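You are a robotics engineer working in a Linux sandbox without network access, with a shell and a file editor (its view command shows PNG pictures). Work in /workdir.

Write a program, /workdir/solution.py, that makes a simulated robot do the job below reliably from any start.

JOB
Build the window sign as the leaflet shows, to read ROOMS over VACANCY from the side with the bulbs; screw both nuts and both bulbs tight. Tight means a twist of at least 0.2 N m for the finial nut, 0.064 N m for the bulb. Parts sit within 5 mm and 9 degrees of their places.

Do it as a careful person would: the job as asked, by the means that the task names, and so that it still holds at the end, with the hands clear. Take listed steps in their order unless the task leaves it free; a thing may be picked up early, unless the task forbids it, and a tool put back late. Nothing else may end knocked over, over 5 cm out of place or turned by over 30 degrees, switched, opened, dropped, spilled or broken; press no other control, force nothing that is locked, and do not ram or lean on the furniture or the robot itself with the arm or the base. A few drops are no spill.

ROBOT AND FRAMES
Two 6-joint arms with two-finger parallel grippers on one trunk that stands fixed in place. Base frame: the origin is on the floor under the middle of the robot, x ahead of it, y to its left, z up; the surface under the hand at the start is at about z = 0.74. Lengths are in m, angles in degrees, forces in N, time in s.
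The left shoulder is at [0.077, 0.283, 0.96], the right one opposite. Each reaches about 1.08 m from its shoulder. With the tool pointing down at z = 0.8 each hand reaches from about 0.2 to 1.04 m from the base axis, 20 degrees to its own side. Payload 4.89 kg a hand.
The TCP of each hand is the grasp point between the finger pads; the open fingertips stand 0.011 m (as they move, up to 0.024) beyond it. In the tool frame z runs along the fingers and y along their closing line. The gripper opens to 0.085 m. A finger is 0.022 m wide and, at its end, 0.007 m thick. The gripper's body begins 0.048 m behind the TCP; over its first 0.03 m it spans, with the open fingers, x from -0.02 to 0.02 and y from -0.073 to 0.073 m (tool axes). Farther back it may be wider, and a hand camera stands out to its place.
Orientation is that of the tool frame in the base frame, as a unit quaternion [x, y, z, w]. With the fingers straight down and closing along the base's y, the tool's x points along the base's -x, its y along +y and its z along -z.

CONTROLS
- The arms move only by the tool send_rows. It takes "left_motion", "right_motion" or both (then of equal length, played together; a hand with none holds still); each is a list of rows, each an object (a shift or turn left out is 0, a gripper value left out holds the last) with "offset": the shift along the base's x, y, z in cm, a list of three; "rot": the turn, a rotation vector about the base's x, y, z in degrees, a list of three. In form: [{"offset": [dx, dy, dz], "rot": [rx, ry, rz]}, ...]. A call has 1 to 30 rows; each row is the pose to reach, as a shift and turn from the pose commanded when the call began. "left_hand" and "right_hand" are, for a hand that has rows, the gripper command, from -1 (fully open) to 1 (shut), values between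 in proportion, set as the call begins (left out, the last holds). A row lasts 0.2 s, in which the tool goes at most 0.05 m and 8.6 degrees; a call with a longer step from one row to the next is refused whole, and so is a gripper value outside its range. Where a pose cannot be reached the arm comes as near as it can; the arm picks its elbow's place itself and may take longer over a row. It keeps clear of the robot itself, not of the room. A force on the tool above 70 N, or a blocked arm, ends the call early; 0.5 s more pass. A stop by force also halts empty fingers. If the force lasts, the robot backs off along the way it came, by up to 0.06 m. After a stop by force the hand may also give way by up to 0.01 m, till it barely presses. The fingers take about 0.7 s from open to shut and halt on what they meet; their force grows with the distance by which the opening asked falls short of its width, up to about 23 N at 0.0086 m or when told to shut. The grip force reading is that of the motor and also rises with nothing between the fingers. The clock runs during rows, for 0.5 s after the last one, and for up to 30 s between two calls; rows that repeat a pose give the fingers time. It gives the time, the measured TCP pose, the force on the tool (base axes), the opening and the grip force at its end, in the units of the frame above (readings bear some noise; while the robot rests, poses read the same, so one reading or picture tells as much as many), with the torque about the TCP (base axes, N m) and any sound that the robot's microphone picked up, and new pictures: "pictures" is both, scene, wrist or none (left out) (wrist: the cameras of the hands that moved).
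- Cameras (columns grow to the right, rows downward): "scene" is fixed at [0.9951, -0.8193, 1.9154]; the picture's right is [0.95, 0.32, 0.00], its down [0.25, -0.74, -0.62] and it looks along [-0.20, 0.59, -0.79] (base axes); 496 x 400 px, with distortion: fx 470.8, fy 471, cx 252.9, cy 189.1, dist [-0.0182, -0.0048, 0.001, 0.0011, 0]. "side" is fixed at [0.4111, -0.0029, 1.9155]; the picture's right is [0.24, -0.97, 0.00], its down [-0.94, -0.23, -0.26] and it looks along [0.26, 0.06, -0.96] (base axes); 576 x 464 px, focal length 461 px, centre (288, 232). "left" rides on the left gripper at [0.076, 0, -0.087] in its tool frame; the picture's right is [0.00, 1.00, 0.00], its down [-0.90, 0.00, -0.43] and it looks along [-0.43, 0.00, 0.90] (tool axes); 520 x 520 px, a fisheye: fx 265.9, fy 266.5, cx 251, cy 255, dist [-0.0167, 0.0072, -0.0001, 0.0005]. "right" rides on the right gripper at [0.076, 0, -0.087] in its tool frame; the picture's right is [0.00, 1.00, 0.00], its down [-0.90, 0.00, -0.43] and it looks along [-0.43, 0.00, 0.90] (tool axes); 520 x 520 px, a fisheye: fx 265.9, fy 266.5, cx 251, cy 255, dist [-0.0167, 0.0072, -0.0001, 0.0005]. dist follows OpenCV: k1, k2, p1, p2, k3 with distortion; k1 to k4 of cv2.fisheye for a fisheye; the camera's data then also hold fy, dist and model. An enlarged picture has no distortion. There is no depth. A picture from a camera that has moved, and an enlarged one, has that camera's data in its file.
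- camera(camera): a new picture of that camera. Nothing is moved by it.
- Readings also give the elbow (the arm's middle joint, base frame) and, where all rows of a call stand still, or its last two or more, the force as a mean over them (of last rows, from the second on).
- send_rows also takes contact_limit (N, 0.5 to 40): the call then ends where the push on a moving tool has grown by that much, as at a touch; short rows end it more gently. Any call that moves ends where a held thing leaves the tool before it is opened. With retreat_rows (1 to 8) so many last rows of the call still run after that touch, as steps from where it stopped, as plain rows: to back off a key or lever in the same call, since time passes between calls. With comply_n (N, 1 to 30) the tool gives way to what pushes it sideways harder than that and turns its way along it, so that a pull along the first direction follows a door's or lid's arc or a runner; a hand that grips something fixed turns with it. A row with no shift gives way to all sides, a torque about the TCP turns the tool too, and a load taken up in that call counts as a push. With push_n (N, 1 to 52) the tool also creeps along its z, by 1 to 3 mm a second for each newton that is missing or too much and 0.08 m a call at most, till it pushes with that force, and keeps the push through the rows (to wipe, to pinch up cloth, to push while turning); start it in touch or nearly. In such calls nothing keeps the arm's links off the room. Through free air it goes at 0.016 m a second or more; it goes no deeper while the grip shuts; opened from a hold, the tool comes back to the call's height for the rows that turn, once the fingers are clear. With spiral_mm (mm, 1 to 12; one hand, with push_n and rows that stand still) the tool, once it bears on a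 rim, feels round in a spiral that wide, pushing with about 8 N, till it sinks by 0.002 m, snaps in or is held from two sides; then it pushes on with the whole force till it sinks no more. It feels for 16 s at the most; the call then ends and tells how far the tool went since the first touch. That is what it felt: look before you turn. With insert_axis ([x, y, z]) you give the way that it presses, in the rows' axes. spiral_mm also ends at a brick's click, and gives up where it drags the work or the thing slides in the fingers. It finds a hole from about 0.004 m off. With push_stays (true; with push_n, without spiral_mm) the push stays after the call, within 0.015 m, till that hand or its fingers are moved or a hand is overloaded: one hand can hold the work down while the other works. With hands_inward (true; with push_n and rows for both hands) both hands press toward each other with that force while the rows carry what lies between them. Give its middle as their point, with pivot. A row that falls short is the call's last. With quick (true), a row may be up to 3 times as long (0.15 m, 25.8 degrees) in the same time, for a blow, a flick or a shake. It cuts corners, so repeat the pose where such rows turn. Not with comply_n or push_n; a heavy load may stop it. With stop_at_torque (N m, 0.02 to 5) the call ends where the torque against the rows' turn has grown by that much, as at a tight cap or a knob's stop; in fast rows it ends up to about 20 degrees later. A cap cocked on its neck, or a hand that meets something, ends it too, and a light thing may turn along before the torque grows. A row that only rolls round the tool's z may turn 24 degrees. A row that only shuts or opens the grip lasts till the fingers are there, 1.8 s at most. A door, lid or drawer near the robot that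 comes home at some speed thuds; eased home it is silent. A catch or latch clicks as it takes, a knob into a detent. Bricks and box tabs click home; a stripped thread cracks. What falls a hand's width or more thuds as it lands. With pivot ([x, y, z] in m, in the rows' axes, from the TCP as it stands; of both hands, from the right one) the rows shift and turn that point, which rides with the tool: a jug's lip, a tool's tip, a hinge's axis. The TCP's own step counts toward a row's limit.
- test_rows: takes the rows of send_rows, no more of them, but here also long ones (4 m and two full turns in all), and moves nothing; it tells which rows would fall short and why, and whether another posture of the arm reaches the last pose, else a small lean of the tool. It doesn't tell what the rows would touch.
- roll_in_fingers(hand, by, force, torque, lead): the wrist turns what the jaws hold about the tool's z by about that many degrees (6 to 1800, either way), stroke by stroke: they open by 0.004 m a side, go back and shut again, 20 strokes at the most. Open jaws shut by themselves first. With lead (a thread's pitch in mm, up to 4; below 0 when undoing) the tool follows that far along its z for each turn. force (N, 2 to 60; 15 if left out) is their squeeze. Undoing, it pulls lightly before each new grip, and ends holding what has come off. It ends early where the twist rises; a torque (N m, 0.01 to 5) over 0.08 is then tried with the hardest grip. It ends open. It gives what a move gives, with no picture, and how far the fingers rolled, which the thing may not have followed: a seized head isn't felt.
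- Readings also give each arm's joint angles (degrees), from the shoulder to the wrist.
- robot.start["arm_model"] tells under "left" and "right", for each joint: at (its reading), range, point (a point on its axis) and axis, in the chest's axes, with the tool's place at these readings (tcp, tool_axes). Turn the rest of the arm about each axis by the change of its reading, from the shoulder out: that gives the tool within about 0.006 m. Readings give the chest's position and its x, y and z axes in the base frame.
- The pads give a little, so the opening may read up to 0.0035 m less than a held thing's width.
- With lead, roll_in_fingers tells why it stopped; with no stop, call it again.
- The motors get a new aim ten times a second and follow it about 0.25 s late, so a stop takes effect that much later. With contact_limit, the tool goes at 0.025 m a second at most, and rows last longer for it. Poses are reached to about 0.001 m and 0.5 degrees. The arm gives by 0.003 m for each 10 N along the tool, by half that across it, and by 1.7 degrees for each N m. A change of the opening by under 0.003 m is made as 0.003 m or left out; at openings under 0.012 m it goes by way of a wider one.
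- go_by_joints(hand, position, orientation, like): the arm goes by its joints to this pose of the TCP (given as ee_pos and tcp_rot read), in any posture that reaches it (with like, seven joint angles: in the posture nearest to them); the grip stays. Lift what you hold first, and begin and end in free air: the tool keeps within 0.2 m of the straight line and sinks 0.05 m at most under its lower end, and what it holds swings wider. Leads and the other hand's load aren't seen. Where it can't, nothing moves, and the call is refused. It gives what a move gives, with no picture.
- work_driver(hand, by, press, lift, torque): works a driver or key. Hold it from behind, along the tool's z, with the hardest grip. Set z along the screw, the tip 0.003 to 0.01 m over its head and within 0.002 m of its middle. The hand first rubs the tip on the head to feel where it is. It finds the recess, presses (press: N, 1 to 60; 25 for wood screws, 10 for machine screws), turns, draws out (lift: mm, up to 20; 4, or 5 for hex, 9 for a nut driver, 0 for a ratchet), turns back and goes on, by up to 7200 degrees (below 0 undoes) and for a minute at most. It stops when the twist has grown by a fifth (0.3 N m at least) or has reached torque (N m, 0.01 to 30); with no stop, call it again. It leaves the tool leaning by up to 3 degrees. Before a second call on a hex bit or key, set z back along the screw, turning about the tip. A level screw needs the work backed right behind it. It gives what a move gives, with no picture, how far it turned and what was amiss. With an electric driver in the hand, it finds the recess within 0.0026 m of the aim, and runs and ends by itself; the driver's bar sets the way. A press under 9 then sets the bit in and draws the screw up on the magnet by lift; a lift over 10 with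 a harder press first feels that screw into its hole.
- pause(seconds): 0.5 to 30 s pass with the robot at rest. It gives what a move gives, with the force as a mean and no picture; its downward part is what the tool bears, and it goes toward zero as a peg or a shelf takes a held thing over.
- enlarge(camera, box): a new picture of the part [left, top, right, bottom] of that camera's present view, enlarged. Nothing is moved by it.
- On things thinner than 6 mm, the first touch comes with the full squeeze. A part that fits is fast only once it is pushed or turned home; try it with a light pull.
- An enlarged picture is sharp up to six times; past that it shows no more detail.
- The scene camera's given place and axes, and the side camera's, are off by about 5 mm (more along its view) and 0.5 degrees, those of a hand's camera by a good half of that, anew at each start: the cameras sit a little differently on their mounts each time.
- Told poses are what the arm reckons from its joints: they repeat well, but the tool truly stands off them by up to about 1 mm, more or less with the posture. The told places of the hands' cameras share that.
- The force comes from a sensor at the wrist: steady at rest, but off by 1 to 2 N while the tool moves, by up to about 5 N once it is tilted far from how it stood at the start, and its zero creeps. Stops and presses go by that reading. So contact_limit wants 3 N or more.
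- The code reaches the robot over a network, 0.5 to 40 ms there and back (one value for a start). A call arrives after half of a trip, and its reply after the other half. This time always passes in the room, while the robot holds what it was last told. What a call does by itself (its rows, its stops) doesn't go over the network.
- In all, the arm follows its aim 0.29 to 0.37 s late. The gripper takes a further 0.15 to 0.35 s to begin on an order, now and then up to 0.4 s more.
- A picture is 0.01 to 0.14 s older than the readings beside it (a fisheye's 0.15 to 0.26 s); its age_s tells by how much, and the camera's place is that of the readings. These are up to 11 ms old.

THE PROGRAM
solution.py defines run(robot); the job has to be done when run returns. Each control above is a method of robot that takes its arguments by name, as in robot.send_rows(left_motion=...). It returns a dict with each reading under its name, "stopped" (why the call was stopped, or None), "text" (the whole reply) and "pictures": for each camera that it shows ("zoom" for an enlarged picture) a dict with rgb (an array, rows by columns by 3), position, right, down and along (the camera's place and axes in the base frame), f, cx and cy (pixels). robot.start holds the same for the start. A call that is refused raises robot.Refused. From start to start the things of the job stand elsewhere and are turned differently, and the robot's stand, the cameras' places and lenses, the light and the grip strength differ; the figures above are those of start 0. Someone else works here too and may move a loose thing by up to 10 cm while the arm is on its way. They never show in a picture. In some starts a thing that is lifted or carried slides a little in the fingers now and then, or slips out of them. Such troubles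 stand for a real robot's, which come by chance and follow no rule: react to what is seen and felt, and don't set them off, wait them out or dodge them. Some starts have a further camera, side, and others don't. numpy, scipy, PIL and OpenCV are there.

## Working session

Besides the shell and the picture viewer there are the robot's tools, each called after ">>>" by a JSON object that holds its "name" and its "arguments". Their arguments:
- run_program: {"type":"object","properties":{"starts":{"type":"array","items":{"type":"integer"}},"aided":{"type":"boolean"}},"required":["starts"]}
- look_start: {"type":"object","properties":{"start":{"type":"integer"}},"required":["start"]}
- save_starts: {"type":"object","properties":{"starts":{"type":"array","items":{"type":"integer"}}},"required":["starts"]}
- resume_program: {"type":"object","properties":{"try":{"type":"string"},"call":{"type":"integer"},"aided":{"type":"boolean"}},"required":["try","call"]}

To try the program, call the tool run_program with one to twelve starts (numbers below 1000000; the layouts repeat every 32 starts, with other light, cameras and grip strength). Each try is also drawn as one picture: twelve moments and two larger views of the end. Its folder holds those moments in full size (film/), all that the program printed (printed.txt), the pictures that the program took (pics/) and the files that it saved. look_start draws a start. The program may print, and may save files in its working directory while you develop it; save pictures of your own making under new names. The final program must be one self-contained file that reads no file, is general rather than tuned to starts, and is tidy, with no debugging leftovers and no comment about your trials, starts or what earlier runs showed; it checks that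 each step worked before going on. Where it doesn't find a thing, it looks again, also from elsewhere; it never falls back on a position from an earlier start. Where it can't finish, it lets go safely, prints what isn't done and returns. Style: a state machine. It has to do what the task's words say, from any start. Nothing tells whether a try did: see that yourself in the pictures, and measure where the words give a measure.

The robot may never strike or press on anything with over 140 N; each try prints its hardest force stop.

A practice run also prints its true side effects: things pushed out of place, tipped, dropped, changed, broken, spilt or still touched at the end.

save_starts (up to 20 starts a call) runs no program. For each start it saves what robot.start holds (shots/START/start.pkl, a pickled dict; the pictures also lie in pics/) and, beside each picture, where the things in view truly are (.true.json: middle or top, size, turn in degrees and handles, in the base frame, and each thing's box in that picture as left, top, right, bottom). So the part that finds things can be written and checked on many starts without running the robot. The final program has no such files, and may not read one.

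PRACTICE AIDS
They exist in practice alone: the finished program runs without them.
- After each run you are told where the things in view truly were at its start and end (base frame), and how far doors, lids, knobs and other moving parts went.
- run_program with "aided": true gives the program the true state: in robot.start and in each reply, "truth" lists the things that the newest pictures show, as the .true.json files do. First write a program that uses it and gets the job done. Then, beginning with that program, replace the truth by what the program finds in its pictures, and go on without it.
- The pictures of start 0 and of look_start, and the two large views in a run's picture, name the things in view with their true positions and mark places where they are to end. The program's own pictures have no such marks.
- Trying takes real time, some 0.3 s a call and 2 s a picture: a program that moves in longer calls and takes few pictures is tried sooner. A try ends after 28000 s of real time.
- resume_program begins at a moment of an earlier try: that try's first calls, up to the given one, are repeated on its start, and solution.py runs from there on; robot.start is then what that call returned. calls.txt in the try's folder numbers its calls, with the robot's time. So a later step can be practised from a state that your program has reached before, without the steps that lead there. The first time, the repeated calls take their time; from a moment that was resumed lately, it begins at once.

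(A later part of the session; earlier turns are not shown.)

```bash
cd /workdir && ls -la . src dev runs && cat src/a_geometry.py src/b_shapes.py
```

```text
.:
total 84
drwxr-xr-x  8 agent agent  4096 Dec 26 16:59 .
drwxr-xr-x 22 root  root   4096 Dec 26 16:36 ..
drwxr-xr-x  2 agent agent  4096 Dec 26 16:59 dev
-rw-r--r--  1 agent agent   712 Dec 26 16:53 dv.py
drwxr-xr-x  2 agent agent  4096 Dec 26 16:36 pics
drwxr-xr-x 12 agent agent  4096 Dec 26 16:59 runs
-rw-r--r--  1 agent agent   774 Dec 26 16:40 sheet.py
drwxr-xr-x 18 agent agent  4096 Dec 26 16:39 shots
-rw-r--r--  1 agent agent 31742 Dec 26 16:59 solution.py
drwxr-xr-x  2 agent agent  4096 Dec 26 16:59 src
drwxr-xr-x  3 agent agent  4096 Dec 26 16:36 start0
-rw-r--r--  1 agent agent   576 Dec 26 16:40 tr.py
-rw-r--r--  1 agent agent   635 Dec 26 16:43 zs.py

dev:
total 60
drwxr-xr-x 2 agent agent 4096 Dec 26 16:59 .
drwxr-xr-x 8 agent agent 4096 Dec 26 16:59 ..
-rw-r--r-- 1 agent agent 3384 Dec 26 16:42 base.py
-rw-r--r-- 1 agent agent 2474 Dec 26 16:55 dims.py
-rw-r--r-- 1 agent agent 1750 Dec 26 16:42 e1.py
-rw-r--r-- 1 agent agent  599 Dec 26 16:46 e2.py
-rw-r--r-- 1 agent agent 1379 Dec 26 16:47 e3.py
-rw-r--r-- 1 agent agent 2320 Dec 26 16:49 e4.py
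-rw-r--r-- 1 agent agent  902 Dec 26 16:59 e5.py
-rw-r--r-- 1 agent agent 1369 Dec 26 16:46 m1.py
-rw-r--r-- 1 agent agent 1036 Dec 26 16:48 m2.py
-rw-r--r-- 1 agent agent  530 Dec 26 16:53 m3.py
-rw-r--r-- 1 agent agent 3765 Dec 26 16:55 m4.py
-rw-r--r-- 1 agent agent 1192 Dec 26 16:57 m5.py
-rw-r--r-- 1 agent agent 1925 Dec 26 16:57 m6.py

runs:
total 48
drwxr-xr-x 12 agent agent 4096 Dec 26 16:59 .
drwxr-xr-x  8 agent agent 4096 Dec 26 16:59 ..
drwxr-xr-x  3 agent agent 4096 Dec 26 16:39 002_start1
drwxr-xr-x  4 agent agent 4096 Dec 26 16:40 003_start0
drwxr-xr-x  4 agent agent 4096 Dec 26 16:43 004_start0
drwxr-xr-x  4 agent agent 4096 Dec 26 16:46 005_start2
drwxr-xr-x  4 agent agent 4096 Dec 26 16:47 006_start0
drwxr-xr-x  4 agent agent 4096 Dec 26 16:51 007_start0
drwxr-xr-x  4 agent agent 4096 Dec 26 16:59 008_start10
drwxr-xr-x  4 agent agent 4096 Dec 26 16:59 008_start12
drwxr-xr-x  4 agent agent 4096 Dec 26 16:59 008_start13
drwxr-xr-x  4 agent agent 4096 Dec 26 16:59 008_start6

src:
total 44
drwxr-xr-x 2 agent agent  4096 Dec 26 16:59 .
drwxr-xr-x 8 agent agent  4096 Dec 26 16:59 ..
-rw-r--r-- 1 agent agent  4388 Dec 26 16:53 a_geometry.py
-rw-r--r-- 1 agent agent 12273 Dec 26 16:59 b_shapes.py
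-rw-r--r-- 1 agent agent  8066 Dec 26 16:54 c_fit.py
-rw-r--r-- 1 agent agent  6113 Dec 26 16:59 e_motion.py
"""Build the ROOMS / VACANCY window sign in the order of its leaflet.

Lengths are in millimetres and angles in degrees; poses are 4 x 4 matrices in the base frame.
Every thing is located by fitting a model of its edges to pictures of the hand cameras.
"""
import itertools

import cv2
import numpy as np
from scipy import ndimage
from scipy.spatial.transform import Rotation

TABLE = 740.0
X, Y, Z = np.eye(3)


# ---------------------------------------------------------------- geometry

def turn(vector):
    return Rotation.from_rotvec(np.asarray(vector, float), degrees=True).as_matrix()


def turn_of(matrix):
    return Rotation.from_matrix(matrix[:3, :3]).as_rotvec(degrees=True)


def frame(at=(0, 0, 0), rot=None):
    pose = np.eye(4)
    pose[:3, 3] = at
    if rot is not None:
        pose[:3, :3] = rot
    return pose


def shifted(pose, by):
    return frame(pose[:3, 3] + by, pose[:3, :3])


def inverse(pose):
    return frame(-pose[:3, :3].T @ pose[:3, 3], pose[:3, :3].T)


def carry(pose, points):
    return np.asarray(points, float) @ pose[:3, :3].T + pose[:3, 3]


def length(vectors):
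    return np.linalg.norm(vectors, axis=-1)


def unit(vectors):
    return vectors / np.maximum(length(vectors), 1e-9)[..., None]


def dot(a, b):
    return np.einsum('...i,...i->...', a, b)


def angle(a, b):
    return np.degrees(np.arccos(np.clip(dot(unit(a), unit(b)), -1, 1)))


def heading(vector):
    return np.degrees(np.arctan2(vector[1], vector[0]))


def swing(a, b):
    """The rotation vector of the shortest turn that takes direction a to direction b."""
    return unit(np.cross(a, b)) * angle(a, b)


def grid(*axes):
    return np.stack(np.meshgrid(*axes, indexing='ij'), -1).reshape(-1, len(axes)).astype(float)


class Solids:
    """Boxes and cylinders, one a row: middle (3), half sizes (3), round (1), axes (9)."""

    def __init__(self, rows):
        self.rows = np.asarray(rows, float).reshape(-1, 16)
        self.middle, self.half = self.rows[:, :3], self.rows[:, 3:6]
        self.round, self.axes = self.rows[:, 6] > 0, self.rows[:, 7:].reshape(-1, 3, 3)

    @staticmethod
    def row(low, high, is_round=False):
        low, high = np.minimum(low, high), np.maximum(low, high)
        return np.r_[(low + high) / 2, (high - low) / 2, is_round, np.eye(3).ravel()]

    @staticmethod
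    def join(many):
        return Solids(np.vstack([np.zeros((0, 16))] + [one.rows for one in many]))

    def moved(self, pose):
        axes = (pose[:3, :3] @ self.axes).reshape(-1, 9)
        return Solids(np.c_[carry(pose, self.middle), self.half, self.round, axes])

    def grown(self, by):
        return Solids(np.c_[self.middle, np.maximum(self.half + by, 0.01), self.rows[:, 6:]])

    def local(self, points):
        return (points[None] - self.middle[:, None]) @ self.axes

    def gaps(self, points):
        """Signed distances, solids by points."""
        local = self.local(points)
        over = np.abs(local) - self.half[:, None]
        over[self.round, :, 0] = length(local[self.round, :, :2]) - self.half[self.round, :1]
        over[self.round, :, 1] = -1e6
        return length(np.maximum(over, 0)) + np.minimum(over.max(-1), 0)

    def near(self, point, within):
        return Solids(self.rows[self.gaps(np.asarray(point, float)[None])[:, 0] < within])

    def distance(self, points):
        return self.gaps(points).min(0) if len(self.rows) else np.full(len(points), 1e6)

    def hide(self, points, eye):
        """Which points have a solid between them and the eye."""
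        if not len(self.rows) or not len(points):
            return np.zeros(len(points), bool)
        start = self.local(eye[None])
        way = self.local(points) - start + 1e-9
        one, two = (-self.half[:, None] - start) / way, (self.half[:, None] - start) / way
        enter, leave = np.minimum(one, two), np.maximum(one, two)
        flat_start, flat_way = start[self.round, :, :2], way[self.round, :, :2]
        a, b = dot(flat_way, flat_way), (flat_start * flat_way).sum(-1)
        square = b * b - a * (dot(flat_start, flat_start) - self.half[self.round, :1] ** 2)
        root = np.sign(square) * np.sqrt(np.abs(square))
        enter[self.round, :, 0], leave[self.round, :, 0] = (-b - root) / a, (-b + root) / a
        enter, leave = enter.max(-1), leave.min(-1)
        return ((enter < leave) & (enter < 1) & (leave > 0)).any(0)


# ---------------------------------------------------------------- models of the things

class Shape:
    """A rigid model: solids, edges, turned surfaces and coloured spots of its skin."""

    def __init__(self, colour):
        self.colour = colour
        self.blocks, self.lines, self.turned, self.spots = [], [], [], []

    def line(self, points, one, two, radius=0.0, weight=1.0):
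        """An edge through the points, between faces with these normals, rounded by the radius."""
        along = unit(np.gradient(points, axis=0))
        columns = [points, along, one + 0 * points, two + 0 * points, np.tile([radius, weight], (len(points), 1))]
        self.lines.append(np.hstack(columns))

    def straight(self, start, end, one, two=None, radius=0.0, weight=1.0):
        start, end = np.asarray(start, float), np.asarray(end, float)
        count = max(int(length(end - start)), 4)
        share = (np.arange(count)[:, None] + 1) / (count + 1)
        self.line(start + share * (end - start), one, one if two is None else two, radius, weight)

    def box(self, low, high, radius=0.0, weight=1.0, paint=True):
        low, high = np.array(low, float), np.array(high, float)
        self.blocks.append(Solids.row(low, high))
        middle, half = (low + high) / 2, (high - low) / 2 - radius
        for axis in range(3):
            along, first, second = np.roll(np.eye(3), -axis, 0)
            for one, two in itertools.product((first, -first), (second, -second)):
                centre = middle + (one + two) * half
                if weight:
                    self.straight(centre - along * half, centre + along * half, one, two, radius, weight)
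            steps = [np.linspace(-1, 1, 2 * int(size / 8) + 3)[1::2] for size in 2 * half]
            for side in (-1, 1):
                steps[axis] = [side]
                self.paint(middle + grid(*steps) * (half + radius), along * side, self.colour if paint else None)

    def paint(self, points, normals, colour):
        self.spots.append((points, normals + 0 * points, colour))

    def opening(self, x, y, z, weight=1.0):
        """The rim of a rectangular hollow in a top face."""
        corners = [(x[0], y[0], z), (x[1], y[0], z), (x[1], y[1], z), (x[0], y[1], z)]
        for start, end in zip(corners, corners[1:] + corners[:1]):
            self.straight(start, end, Z, weight=weight)

    @staticmethod
    def spokes(radius, spacing=1.0):
        turns = np.linspace(0, 2 * np.pi, max(int(2 * np.pi * radius / spacing), 6), endpoint=False)
        return np.c_[np.cos(turns), np.sin(turns), 0 * turns]

    def hole(self, centre, radius, normal=Z, weight=2.0):
        self.line(np.array(centre, float) + radius * self.spokes(radius, 0.5), normal, normal, weight=weight)

    def lathe(self, profile, at=(0, 0), rims=(), colour=None, weight=1.0):
        """A turned body from its (radius, height) profile, bottom up; rims lists its sharp corners."""
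        profile, foot = np.array(profile, float), np.r_[at, 0.0]
        steps = np.diff(profile, axis=0)
        normals = np.vstack([(0, -1), unit(np.c_[steps[:, 1], -steps[:, 0]]), (0, 1)])
        for (radius, height), step, normal in zip(profile, steps, normals[1:]):
            if step[1] > 0:
                count = max(int(length(step) / 0.7), 2)
                along = (radius, height) + (np.arange(count)[:, None] + 0.5) / count * step
                self.turned.append(np.c_[along, np.tile(np.r_[normal, unit(step), at, weight], (count, 1))])
                slices = int(abs(step[0]) / 2) + 1
                for k in range(slices):
                    (r0, z0), (r1, z1) = (radius, height) + np.array([[k], [k + 1]]) / slices * step
                    inner = min(r0, r1)
                    self.blocks.append(Solids.row(foot + (-inner, -inner, z0), foot + (inner, inner, z1), True))
            count = int(length(step) / 5) + 1
            for r, z in (radius, height) + (np.arange(count)[:, None] + 0.5) / count * step:
                out = self.spokes(r, 5)
                self.paint(foot + r * out + z * Z, normal[0] * out + normal[1] * Z, colour or self.colour)
        for index in rims:
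            (radius, height), below, above = profile[index], normals[index], normals[index + 1]
            out = self.spokes(radius, 0.7)
            self.line(foot + radius * out + height * Z, below[0] * out + below[1] * Z,
                      above[0] * out + above[1] * Z, weight=weight)

    def finish(self):
        self.solids = Solids(self.blocks)
        self.edges = np.vstack(self.lines)
        self.sides = np.vstack([np.zeros((0, 9))] + self.turned)
        self.skin = np.vstack([points for points, _, _ in self.spots])
        self.skin_normals = np.vstack([normals for _, normals, _ in self.spots])
        self.skin_colours = np.concatenate([[str(colour)] * len(points) for points, _, colour in self.spots])
        self.hull = np.vstack([self.edges[::4, :3], self.skin])
        low, high = self.hull.min(0), self.hull.max(0)
        self.middle, self.radius = (low + high) / 2, length(high - low) / 2
        return self

    def outline(self, eye):
        """The edges as seen from the eye: points, directions, weights and outward normals on the silhouette."""
        points, along, one, two = (self.edges[:, k:k + 3] for k in (0, 3, 6, 9))
        radius, weight = self.edges[:, 12], self.edges[:, 13]
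        sight, inner = unit(eye - points), self.solids.grown(-0.4)
        shows_one, shows_two = dot(one, sight) > 0.03, dot(two, sight) > 0.03
        limb = shows_one != shows_two
        across = unit(np.cross(along, sight))
        across *= np.sign(dot(across, one + two))[:, None]
        points = points + radius[:, None] * np.where(limb[:, None], across, unit(one + two))
        weight = weight * np.where(limb | (dot(one, two) > 0.999), 1.0, 0.3)
        seen = shows_one | shows_two
        seen[seen] = ~inner.hide((points + 0.4 * radius[:, None] * (one + two))[seen], eye)
        parts = [(points[seen], along[seen], weight[seen], (across * limb[:, None])[seen])]
        r, z, nr, nz, tr, tz, cx, cy, weight = self.sides.T
        cosine = (r - nz * (eye[2] - z) / nr) / np.maximum(np.hypot(eye[0] - cx, eye[1] - cy), 1e-6)
        for side in (-1, 1):
            bearing = np.arctan2(eye[1] - cy, eye[0] - cx) + side * np.arccos(np.clip(cosine, -1, 1))
            c, s = np.cos(bearing), np.sin(bearing)
            points = np.c_[cx + r * c, cy + r * s, z]
            seen = (np.abs(cosine) < 0.97) & ~inner.hide(points, eye)
            parts.append((points[seen], np.c_[tr * c, tr * s, tz][seen], weight[seen], np.c_[nr * c, nr * s, nz][seen]))
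        return [np.concatenate(column) for column in zip(*parts)]


FOOT_TOP, POCKET_TOP, SOCKET_TOP, POST_TOP = 28.0, 37.3, 42.0, 126.0
END, POST_Y, SOCKET_Y, POCKET_PITCH = 182.0, 20.0, -32.0, 45.0
TILE_HEIGHT, PILLAR_HEIGHT, RAIL_HEIGHT = 64.0, 66.0, 20.0


def foot_shape():
    shape = Shape('dark')
    shape.box((-204.8, -54.8, 0.8), (204.8, 54.8, FOOT_TOP), radius=4.0, weight=0.4)
    shape.box((-160.9, POST_Y - 11.9, FOOT_TOP - 5), (160.9, POST_Y + 11.9, POCKET_TOP), weight=0.3)
    for x in POCKET_PITCH * np.arange(-3, 4):
        shape.opening((x - 20.6, x + 20.6), (POST_Y - 6.6, POST_Y + 6.6), POCKET_TOP, 0.5)
    for x in (-END, END):
        shape.lathe([(10.9, FOOT_TOP), (10.9, SOCKET_TOP - 0.6), (10.3, SOCKET_TOP)], (x, SOCKET_Y), (1,), 'brass')
        shape.hole((x, SOCKET_Y, SOCKET_TOP), 6.45)
        shape.lathe([(3.9, FOOT_TOP), (3.9, POST_TOP - 1.5), (2.95, POST_TOP)], (x, POST_Y), (1, 2), 'brass')
    return shape.finish()


def tile_shape():
    shape = Shape('cream')
    shape.box((-20, -6, 0), (20, 6, TILE_HEIGHT), radius=1.5)
    return shape.finish()


def bulb_shape():
    shape = Shape('orange')
    shape.lathe([(5.8, 0), (5.8, 14.8)], rims=(0,), colour='steel', weight=0.4)
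    shape.lathe([(6.4, 14.8), (12.5, 21.4), (12.5, 39.4), (10.4, 45.4), (4, 49.4)], rims=(1, 3, 4))
    return shape.finish()


def nut_shape():
    shape = Shape('brass')
    shape.lathe([(13.45, 0), (13.45, 13.8), (12.65, 14.7), (10.05, 14.7), (8.7, 20), (1.9, 28.6)], rims=(0, 1, 3, 5))
    return shape.finish()


def pillar_shape():
    shape = Shape('brown')
    shape.lathe([(10.4, 0), (10.4, PILLAR_HEIGHT)], rims=(0, 1))
    shape.hole((0, 0, PILLAR_HEIGHT), 4.6)
    shape.hole((0, 0, 0), 4.6, -Z)
    return shape.finish()


def rail_shape():
    shape = Shape('brown')
    shape.box((-199.9, -16, 0), (199.9, 16, RAIL_HEIGHT))
    shape.opening((-90.7, 90.7), (-4.6, 4.6), RAIL_HEIGHT)
    for x in (-END, END):
        shape.hole((x, 0, RAIL_HEIGHT), 4.8)
        shape.hole((x, 0, 0), 4.8, -Z)
    return shape.finish()


def board_shape():
    shape = Shape('green')
    arc = np.linspace(0, np.pi, 17)
    corners = [(-89.3, 0), (89.3, 0)] + list(zip(89.3 * np.cos(arc), 54 + 21.7 * np.sin(arc)))
    corners = [np.array([x, 0, z]) for x, z in corners]
    for start, end in zip(corners, corners[1:] + corners[:1]):
        for face in (-Y, Y):
            shape.straight(start + 4 * face, end + 4 * face, face, unit(np.cross(Y, start - end)))
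    for x, height in ((89.3, 54), (70, 67), (35, 74)):
        shape.box((-x, -4, 0), (x, 4, height), weight=0)
    return shape.finish()


def block_shape(half_long, half_wide, pockets=(), holes=()):
    """A wooden holder."""
    shape = Shape('wood')
    shape.box((-half_long, -half_wide, 0), (half_long, half_wide, 16))
    for x, along, across in pockets:
        shape.opening((x - along, x + along), (-across, across), 16, 0.5)
    for x in holes:
        shape.hole((x, 0, 16), 7, weight=0.5)
    return shape.finish()


def leaflet_shape():
    """A leaning sheet on its easel, told by its darkest drawings."""
    shape = Shape('paper')
    sheet = frame((0, 0, 5), turn(-30 * X))
    corners = list(carry(sheet, [(-210, 0, 0), (210, 0, 0), (210, 0, 297), (-210, 0, 297)]))
    facing = -sheet[:3, 1]
    for start, end in zip(corners, corners[1:] + corners[:1]):
        shape.straight(start, end, facing)
    for x, z, colour in (((80, 190), (32, 52), 'dark'), ((-40, 40), (24, 32), 'dark'), ((-170, -95), (198, 204), 'dark'),
                         ((80, 190), (2, 18), 'paper'), ((80, 190), (64, 74), 'paper'), ((-160, -110), (225, 255), 'paper'),
                         ((20, 200), (272, 290), 'paper')):
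        shape.paint(carry(sheet, grid(np.arange(*x, 6.0), [0], np.arange(*z, 6.0))), facing, colour)
    shape.paint(carry(sheet, grid(np.arange(-210, 211, 15.0), [0], np.linspace(0, 297, 21))), facing, None)
    shape.paint(grid([-210, 210], np.arange(0, 200, 15.0), np.arange(0, 60, 15.0)), facing, None)
    shape.blocks = list(Solids(Solids.row((-210, 0.5, 0), (210, 120, 297))).moved(sheet).rows)
    return shape.finish()


SHAPES = {'foot': foot_shape(), 'tile': tile_shape(), 'bulb': bulb_shape(), 'nut': nut_shape(),
          'pillar': pillar_shape(), 'rail': rail_shape(), 'board': board_shape(), 'leaflet': leaflet_shape(),
          'rack': block_shape(104.5, 25, [(x, 23, 7.5) for x in (-76, -25.3, 25.3, 76)]),
          'stand': block_shape(99.7, 25, [(0, 91.9, 5.5)]), 'holder': block_shape(54.8, 20, holes=(-30, 30))}


def tip_reach(width):
    """How far the fingertips stand beyond the TCP at this opening."""
    return np.sqrt(57.1 ** 2 - (width / 2 - 5.4) ** 2) - 32.4


def hand_solids(width):
    """Fingers, links, body, camera and wrist in the tool frame; the first two are the pads."""
    tip, gap = tip_reach(width), width / 2
    sided = [((-11, gap, tip - 37.5), (11, gap + 7, tip)),
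             ((-8, gap + 7, tip - 40), (8, gap + 14.5, tip - 6.5)),
             ((-16, gap + 0.5, tip - 56), (16, gap + 30, tip - 37.5)),
             ((-19.5, min(gap, 10), -96), (19.5, 66 + width / 12, tip - 56 - (85 - width) / 6)),
             ((-19.5, gap + 0.5, -70), (19.5, gap + 42 - width / 7, tip - 50))]
    rows = [Solids.row(np.multiply(low, (1, side, 1)), np.multiply(high, (1, side, 1)))
            for low, high in sided for side in (-1, 1)]
    rows += [Solids.row((-19, -41, -105), (19, 41, -48)), Solids.row((-55, -14, -121), (-30, 14, -82)),
             Solids.row((-41, -41, -312), (41, 41, -100), True), Solids.row((35, -15, -124), (98, 15, -81))]
    return Solids(rows)
```

```bash
cd /workdir && cat src/c_fit.py src/e_motion.py dv.py tr.py sheet.py zs.py dev/e5.py
```

```text
# ---------------------------------------------------------------- pictures and edge fitting

CAMERA_LEAN = 25.5
CAMERA = frame((76.5, 0, -87), turn(-CAMERA_LEAN * Y) @ turn(90 * Z))


class View:
    """An enlarged picture of a hand camera, which is a pinhole picture."""

    def __init__(self, picture, mount, width):
        self.rgb = np.asarray(picture['rgb'], np.float32)
        self.focal, self.centre = picture['f'], np.array([picture['cx'], picture['cy']]) - 0.5
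        axes = Rotation.from_matrix(np.c_[picture['right'], picture['down'], picture['along']]).as_matrix()
        self.tool = frame(np.array(picture['position']) * 1000, axes) @ inverse(CAMERA)
        self.hand = Solids(hand_solids(width).rows[:-1]).moved(self.tool).grown(1.0)
        self.place(mount)
        red, green, blue = self.rgb.transpose(2, 0, 1)
        self.tones = cv2.GaussianBlur(np.dstack([self.rgb.mean(2), 1.5 * (red - green), 1.5 * (blue - green)]),
                                      (0, 0), 0.7)
        self.size = np.array(self.rgb.shape[1::-1])
        self.grain = 0.7 * np.median(length(self.tones[::4, 2:] - self.tones[::4, :-2])) + 0.2

    def place(self, mount):
        self.pose = self.tool @ mount
        self.eye = self.pose[:3, 3]

    def depth(self, points):
        return (points - self.eye) @ self.pose[:3, 2]

    def project(self, points):
        local = (points - self.eye) @ self.pose[:3, :3]
        return local[..., :2] / np.maximum(local[..., 2:], 1.0) * self.focal + self.centre

    def inside(self, pixels, margin=3):
        return ((pixels >= margin) & (pixels < self.size - 1 - margin)).all(-1)

    def sees(self, points, others=None, margin=3):
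        seen = self.inside(self.project(points), margin)
        cover = self.hand if others is None else Solids.join([self.hand, others])
        seen[seen] = ~cover.hide(points[seen], self.eye)
        return seen

    def scale(self, point):
        """Pixels to a millimetre at this point."""
        return self.focal / max(self.depth(point), 20.0)

    @staticmethod
    def sample(image, pixels):
        flat = np.clip(pixels, -1, 4000).astype(np.float32).reshape(-1, 2)
        padded = np.pad(flat, ((0, 256 - len(flat) % 256), (0, 0))).reshape(-1, 256, 2)
        values = cv2.remap(image, padded, None, cv2.INTER_LINEAR, borderMode=cv2.BORDER_REPLICATE)
        return values.reshape((-1,) + image.shape[2:])[:len(flat)].reshape(pixels.shape[:-1] + image.shape[2:])

    def find_edges(self, pixels, normals, reach):
        """The offset along each normal of the best step in tone, and that step's size over the grain."""
        steps = np.arange(-int(reach) - 2, int(reach) + 3, 1.0)
        sideways = np.array([-1.5, 0, 1.5])[:, None, None, None] * (normals[:, ::-1] * (1, -1))[:, None]
        profile = self.sample(self.tones, pixels[:, None] + steps[:, None] * normals[:, None] + sideways).mean(0)
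        slope = length(profile[:, 2:] - profile[:, :-2]) / self.grain
        before, here, after = slope[:, :-2], slope[:, 1:-1], slope[:, 2:]
        merit = np.sqrt(here) * np.exp(-0.7 * (steps[2:-2] / reach) ** 2) * (here >= before) * (here >= after)
        pick = np.arange(len(pixels)), merit.argmax(1)
        bend = np.minimum(before[pick] - 2 * here[pick] + after[pick], -1e-6)
        offset = steps[2:-2][pick[1]] + np.clip(0.5 * (before[pick] - after[pick]) / bend, -0.5, 0.5)
        return offset, here[pick] * (merit[pick] > 0)


class Trace:
    """Where the edges of a model lie in one picture, against where its pose puts them."""

    def __init__(self, shape, pose, view, others, reach):
        points, along, weight, outward = shape.outline(carry(inverse(pose), view.eye))
        scale = view.scale(carry(pose, shape.middle))
        points, along = carry(pose, points), along @ pose[:3, :3].T
        keep = np.flatnonzero(view.inside(view.project(points)))
        keep = keep[::max(int(2.5 / scale), len(keep) // 500 + 1)]
        keep = keep[view.sees(points[keep], others)]
        self.view, self.points, self.weight = view, points[keep], weight[keep]
        self.limb = length(outward[keep]) > 0
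        self.pixels = view.project(self.points)
        self.normals = unit(view.project(self.points + 0.1 * along[keep]) - self.pixels)[:, ::-1] * (1, -1)
        self.reach = max(reach * scale, 2.5)
        self.offset, contrast = view.find_edges(self.pixels, self.normals, self.reach)
        self.found = np.clip((contrast - 2.0) / 2.0, 0, 1)
        self.pull = np.stack([dot(view.project(self.points + 0.1 * axis) - self.pixels, self.normals) / 0.1
                              for axis in (X, Y, Z)], -1)
        self.slack = max(1.2, 0.3 * scale)

    def motion(self, about):
        """Pixels along each normal for a shift (mm) and a turn (degrees) of the model about a point."""
        return np.c_[self.pull, np.radians(np.cross(self.points - about, self.pull))]

    def trust(self, misfit):
        return self.weight * self.found / (1 + (misfit / (0.25 * self.reach)) ** 2) ** 2 / (4 * self.slack ** 2)

    def agreement(self):
        """The weight of the edges that lie where they should, and of all."""
        weight = self.weight * np.where(self.limb, 1.0, 0.5)
        return np.array([(weight * self.found * (np.abs(self.offset) < self.slack)).sum(), weight.sum()])


def solve_step(rows, traces, stiffness, drift):
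    """One robust least-squares step against the traces, with springs toward the first guess."""
    step = np.zeros(len(drift))
    for round_ in range(4):
        matrix, target = stiffness.copy(), -stiffness @ drift
        for motion, trace in zip(rows, traces):
            trust = trace.trust((trace.offset - motion @ step) * (1 if round_ else 0.4))
            matrix += motion.T @ (trust[:, None] * motion)
            target += motion.T @ (trust * trace.offset)
        step = np.linalg.solve(matrix, target)
    return step


def nudged(pose, step, about):
    return frame(about + step[:3]) @ frame(rot=turn(step[3:])) @ frame(-about) @ pose


RESTING = (30, 30, 0.2, 0.02, 0.02, 30)
FREE = (10, 10, 10, 10, 10, 10)


def fit(shape, guess, views, others=None, give=RESTING, reaches=(3, 2, 1.2, 0.7, 0.5), axes=np.eye(3)):
    """The pose whose edges match the views best, and the share of edges that match.

    give is how far the pose is expected to be off the guess, as shifts along and turns about the axes.
    """
    basis = np.kron(np.eye(2), axes)
    stiffness = basis @ np.diag(np.array(give, float) ** -2) @ basis.T
    pose = guess
    for reach in reaches:
        middle = carry(pose, shape.middle)
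        traces = [Trace(shape, pose, view, others, reach) for view in views]
        drift = np.r_[middle - carry(guess, shape.middle), turn_of(pose @ inverse(guess))]
        pose = nudged(pose, solve_step([trace.motion(middle) for trace in traces], traces, stiffness, drift), middle)
    return pose, match(shape, pose, views, others)


def match(shape, pose, views, others=None):
    good, total = sum((Trace(shape, pose, view, others, 0.5).agreement() for view in views), np.zeros(2))
    return good / (total + 3)


def fit_mount(foot, mount, views, others):
    """The camera's true place on its hand and the foot's pose, from views of the foot from all round."""
    shape = SHAPES['foot']
    stiffness = np.diag(np.array([30, 30, 0.05, 0.01, 0.01, 10, 4, 4, 4, 0.5, 0.5, 0.5]) ** -2.0)
    for reach in (6, 5, 4, 3, 2, 1.5, 1, 0.7, 0.5, 0.5):
        traces = [Trace(shape, foot, view, others, reach) for view in views]
        rows = [np.c_[trace.motion(foot[:3, 3]), -trace.motion(view.eye) @ np.kron(np.eye(2), view.tool[:3, :3])]
                for trace, view in zip(traces, views)]
        drift = np.r_[np.zeros(6), mount[:3, 3] - CAMERA[:3, 3], turn_of(mount @ inverse(CAMERA))]
        step = solve_step(rows, traces, stiffness, drift)
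        foot, mount = nudged(foot, step[:6], foot[:3, 3]), nudged(mount, step[6:], mount[:3, 3])
        for view in views:
            view.place(mount)
    return foot, mount, match(shape, foot, views, others)


# ---------------------------------------------------------------- the arms

DOWN = np.diag([-1.0, 1.0, -1.0])
UPPER_ARM, FOREARM, WRIST_OFFSET, WRIST_LINK, TOOL_LENGTH = 425.0, 392.0, 134.0, 100.0, 242.0
OPEN = 85.0


def tool_rotation(yaw, lean=(0, 0, 0)):
    return turn(lean) @ turn(yaw * Z) @ DOWN


def yaw_and_lean(pose):
    lean = swing(-Z, pose[:3, 2])
    return heading((turn(-lean) @ pose[:3, :3] @ DOWN)[:, 0]), lean


class Arm:
    """One arm with its gripper and camera; readings is shared by both and holds the newest reply."""

    def __init__(self, robot, name, readings):
        self.robot, self.name, self.readings = robot, name, readings
        self.side = 1 if name == 'left' else -1
        self.shoulder = 1000 * np.add(readings['chest position'], robot.start['arm_model'][name]['point'][0])
        self.lens = robot.start['pictures'][name]
        self.mount = CAMERA
        self.aim = self.pose
        self.load, self.grasp = None, None

    def reading(self, key):
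        return np.array(self.readings[f'{self.name}_{key}'], float)

    @property
    def pose(self):
        return frame(1000 * self.reading('ee_pos'), Rotation.from_quat(self.reading('tcp_rot')).as_matrix())

    @property
    def width(self):
        return 1000 * float(self.reading('gripper_width'))

    def solve(self, pose):
        """The elbow's bend, the wrist's roll and the arm's joints as points; None if out of reach."""
        wrist = pose[:3, 3] - TOOL_LENGTH * pose[:3, 2] - self.shoulder
        span = np.hypot(wrist[0], wrist[1])
        if span < 260:
            return None
        bearing = np.arctan2(wrist[1], wrist[0]) + np.arcsin(self.side * WRIST_OFFSET / span)
        out, across = np.array([np.cos(bearing), np.sin(bearing), 0]), np.array([-np.sin(bearing), np.cos(bearing), 0])
        local = np.array([out, across, Z]) @ pose[:3, :3] @ DOWN
        pitch, roll = np.arctan2(local[0, 2], local[2, 2]), np.degrees(np.arctan2(local[1, 0], local[1, 1]))
        inner = wrist - WRIST_LINK * (np.cos(pitch) * out - np.sin(pitch) * Z)
        forearm_end = inner + self.side * WRIST_OFFSET * across
        cosine = (forearm_end @ forearm_end - UPPER_ARM ** 2 - FOREARM ** 2) / (2 * UPPER_ARM * FOREARM)
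        if not -0.85 < cosine < 0.98 or abs(local[1, 2]) > 0.94 or abs(pitch) > 1.5 or abs(roll) > 170:
            return None
        bend = np.arccos(cosine)
        rise = np.arctan2(forearm_end @ out, forearm_end[2]) - np.arctan2(FOREARM * np.sin(bend), UPPER_ARM + FOREARM * cosine)
        elbow = UPPER_ARM * (np.sin(rise) * out + np.cos(rise) * Z)
        return np.degrees(bend), roll, self.shoulder + np.array([wrist, inner, forearm_end, elbow])

    def straight(self, start, goal, step=40.0, sweep=8.0):
        """Poses along a straight line, with the wrist turning the way that its joint allows."""
        (yaw, lean), (goal_yaw, goal_lean) = yaw_and_lean(start), yaw_and_lean(goal)
        change = (goal_yaw - yaw + 180) % 360 - 180
        ends = self.solve(start), self.solve(goal)
        if None not in ends:
            bearings = [heading(joints[2] - self.shoulder) + roll for _, roll, joints in ends]
            change += 360 * round((bearings[1] - bearings[0] - change) / 360)
        way = goal[:3, 3] - start[:3, 3]
        count = int(max(length(way) / step, (abs(change) + length(goal_lean - lean)) / sweep)) + 1
        return [frame(start[:3, 3] + way * share, tool_rotation(yaw + change * share, lean + (goal_lean - lean) * share))
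                for share in np.arange(1, count + 1) / count]

    def call(self, control, **arguments):
        reply = getattr(self.robot, control)(**arguments)
        self.readings.update(reply)
        return reply

    def follow(self, poses, width=None, **options):
        """Send the poses as rows; gives the reason if the arm was stopped on the way."""
        if width is not None:
            options[f'{self.name}_hand'] = float(np.clip(1 - 2 * width / OPEN, -1, 1))
        for first in range(0, len(poses), 20):
            part = poses[first:first + 20]
            options[f'{self.name}_motion'] = [{'offset': ((pose[:3, 3] - self.aim[:3, 3]) / 10).tolist(),
                                               'rot': turn_of(pose @ inverse(self.aim)).tolist()} for pose in part]
            stopped = self.call('send_rows', **options)['stopped']
            self.aim = part[-1]
            if stopped or 'push_n' in options or length(self.aim[:3, 3] - self.pose[:3, 3]) > 3:
                self.aim = self.pose
            if stopped:
                return stopped
        return None

    def move(self, goal, step=40.0, rest=0, **options):
        return self.follow(self.straight(self.aim, goal, step) + [goal] * rest, **options)

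    def grip(self, width, rows=5):
        return self.follow([self.aim] * rows, width)

    def look(self, points, margin=6.0):
        """An enlarged picture that holds the points with a margin round them."""
        camera = self.pose @ self.mount
        local = carry(inverse(camera), np.reshape(points, (-1, 3)))
        off_axis = np.radians(np.minimum(angle(local, Z), 42))
        pixels = unit(local[:, :2]) * off_axis[:, None] * self.lens['f'] + (self.lens['cx'], self.lens['cy'])
        low, high = pixels.min(0), pixels.max(0)
        half = np.clip((high - low).max() / 2 + margin * self.lens['f'] / length(local).mean(), 43, 170)
        size = np.array(self.lens['rgb'].shape[1::-1])
        centre = np.clip((low + high) / 2, half + 40, size - half - 40)
        box = [int(edge) for edge in np.r_[centre - half, centre + half]]
        return View(self.robot.enlarge(camera=self.name, box=box)['pictures']['zoom'], self.mount, self.width)

    def watching(self, point, distance, yaw, slant, lead=12.0):
        """The tool pose whose camera sees the point from a distance, slanted off the vertical toward a heading."""
        rotation = turn(yaw * Z) @ turn((CAMERA_LEAN - lead - slant) * Y) @ DOWN
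        sight = turn(yaw * Z) @ turn(-slant * Y) @ -Z
        return frame(point - distance * sight - rotation @ CAMERA[:3, 3], rotation)


import glob,pickle,sys,time
exec(''.join(open(f).read() for f in sorted(glob.glob('/workdir/src/*.py'))))
from sheet import sheet
np.set_printoptions(precision=2,suppress=True,linewidth=170)
def overlay(view,items,others=None,up=1):
    im=cv2.resize(view.rgb.astype(np.uint8),None,fx=up,fy=up,interpolation=cv2.INTER_CUBIC)
    for shape,pose in items:
        t=Trace(shape,pose,view,others,0.5)
        for p,o,f in zip(t.pixels,t.offset,t.found):
            q=np.round((p+.5)*up-.5).astype(int);im[q[1],q[0]]=(0,255,0) if abs(o)<t.slack and f>.3 else (255,0,255)
            if up>1: im[q[1]+1,q[0]]=im[q[1],q[0]+1]=im[q[1],q[0]]
    return im
def rest(x,y,yaw,z=0): return frame((x,y,TABLE+z),turn(yaw*Z))
import json,glob,numpy as np
def truth(s):
    T=[]
    for f in sorted(glob.glob(f'shots/{s}/pics/*.true.json')):
        for t in json.load(open(f))['things']:
            if not any(u['name']==t['name'] and np.allclose(u['centre'],t['centre'],atol=.002) for u in T): T.append(t)
    return sorted(T,key=lambda t:t['name'])
if __name__=='__main__':
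  for s in range(16):
    print(s,len(truth(s)),'; '.join(f"{t['name'].replace('letter ','').replace(' tile','')} {t['centre'][0]:.3f},{t['centre'][1]:.3f},{t['centre'][2]:.3f} {t['yaw']:.0f}/{t['tilt']}" for t in truth(s)))
import pickle,sys,cv2,numpy as np
def sheet(ims,cols,name):
    h=max(i.shape[0] for i in ims);w=max(i.shape[1] for i in ims)
    rows=(len(ims)+cols-1)//cols
    S=np.zeros((rows*h,cols*w,3),np.uint8)
    for k,i in enumerate(ims):
        S[k//cols*h:k//cols*h+i.shape[0],k%cols*w:k%cols*w+i.shape[1]]=i
    cv2.imwrite(name,S[:,:,::-1])
if __name__=='__main__':
    ims=[]
    for s in range(16):
        d=pickle.load(open(f'shots/{s}/start.pkl','rb'))
        print(s,{c:(p['rgb'].shape,np.round(p['position'],2).tolist(),p['f']) for c,p in d['pictures'].items() if c in('scene','side','left')})
        i=d['pictures']['scene']['rgb'].copy();cv2.putText(i,str(s),(5,20),0,.7,(255,255,0),2);ims.append(i)
    sheet(ims[:8],4,'/tmp/a.png');sheet(ims[8:],4,'/tmp/b.png')
import sys,glob,os
from sheet import *
run=sys.argv[1];pat=sys.argv[2] if len(sys.argv)>2 else 'zoom'
fs=sorted(glob.glob(f'{run}/pics/*{pat}*.png'))
if len(sys.argv)>3:
    a,b=map(int,sys.argv[3].split(':'));fs=[f for f in fs if a<=int(os.path.basename(f).split('_')[0])<=b]
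cols=int(sys.argv[4]) if len(sys.argv)>4 else 3
sc=float(sys.argv[5]) if len(sys.argv)>5 else 1
ims=[]
for f in fs:
    i=cv2.imread(f)[:,:,::-1].copy()
    if sc!=1:i=cv2.resize(i,None,fx=sc,fy=sc,interpolation=cv2.INTER_AREA)
    cv2.putText(i,os.path.basename(f)[:-4],(5,18),0,.55,(255,255,0),1);ims.append(i)
print(len(ims));sheet(ims,cols,'/tmp/a.png')
import pickle
def run(robot):
    readings=dict(robot.start);arms=[Arm(robot,n,readings) for n in('left','right')]
    out=[]
    orig=View.__init__
    def init(self,picture,mount,width):
        orig(self,picture,mount,width);self.raw=(picture,width)
    View.__init__=init
    for arm,other in (arms,arms[::-1]):
        other.move(frame((400,560*other.side,1100),DOWN))
        for x,y,aim in ((400,450,700),(400,90,700),(740,120,760),(740,480,760)):
            eye=np.array([x,y*arm.side,1230.]);T=np.array([aim,y*arm.side*.9,TABLE]);d=T-eye
            pose=arm.watching(T,length(d),0,np.degrees(np.arctan2(d[0],-d[2])),lead=8)
            if arm.solve(pose) is None: print('noik',x,y)
            arm.move(pose,rest=2)
            for cx in (600,900):
                v=arm.look(np.array([[cx,T[1],TABLE]]),margin=230);out.append((arm.name,)+v.raw)
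    pickle.dump(out,open('survey.pkl','wb'))
```

```bash
cd /workdir && python zs.py runs/008_start6 zoom 0:1000 4 0.75 && cp /tmp/a.png /tmp/s6.png && python zs.py runs/008_start10 zoom 0:1000 4 0.75 && cp /tmp/a.png /tmp/s10.png; ls start0/pics runs/008_start6; cat runs/008_start6/printed.txt | head -30
```

```text
16
16
runs/008_start6:
calls.txt
film
film.png
pics
printed.txt
solution.py
survey.pkl

start0/pics:
000_left.json
000_left.png
000_right.json
000_right.png
000_scene.json
000_scene.png
000_side.json
000_side.png
noik 740 120
noik 740 120
```

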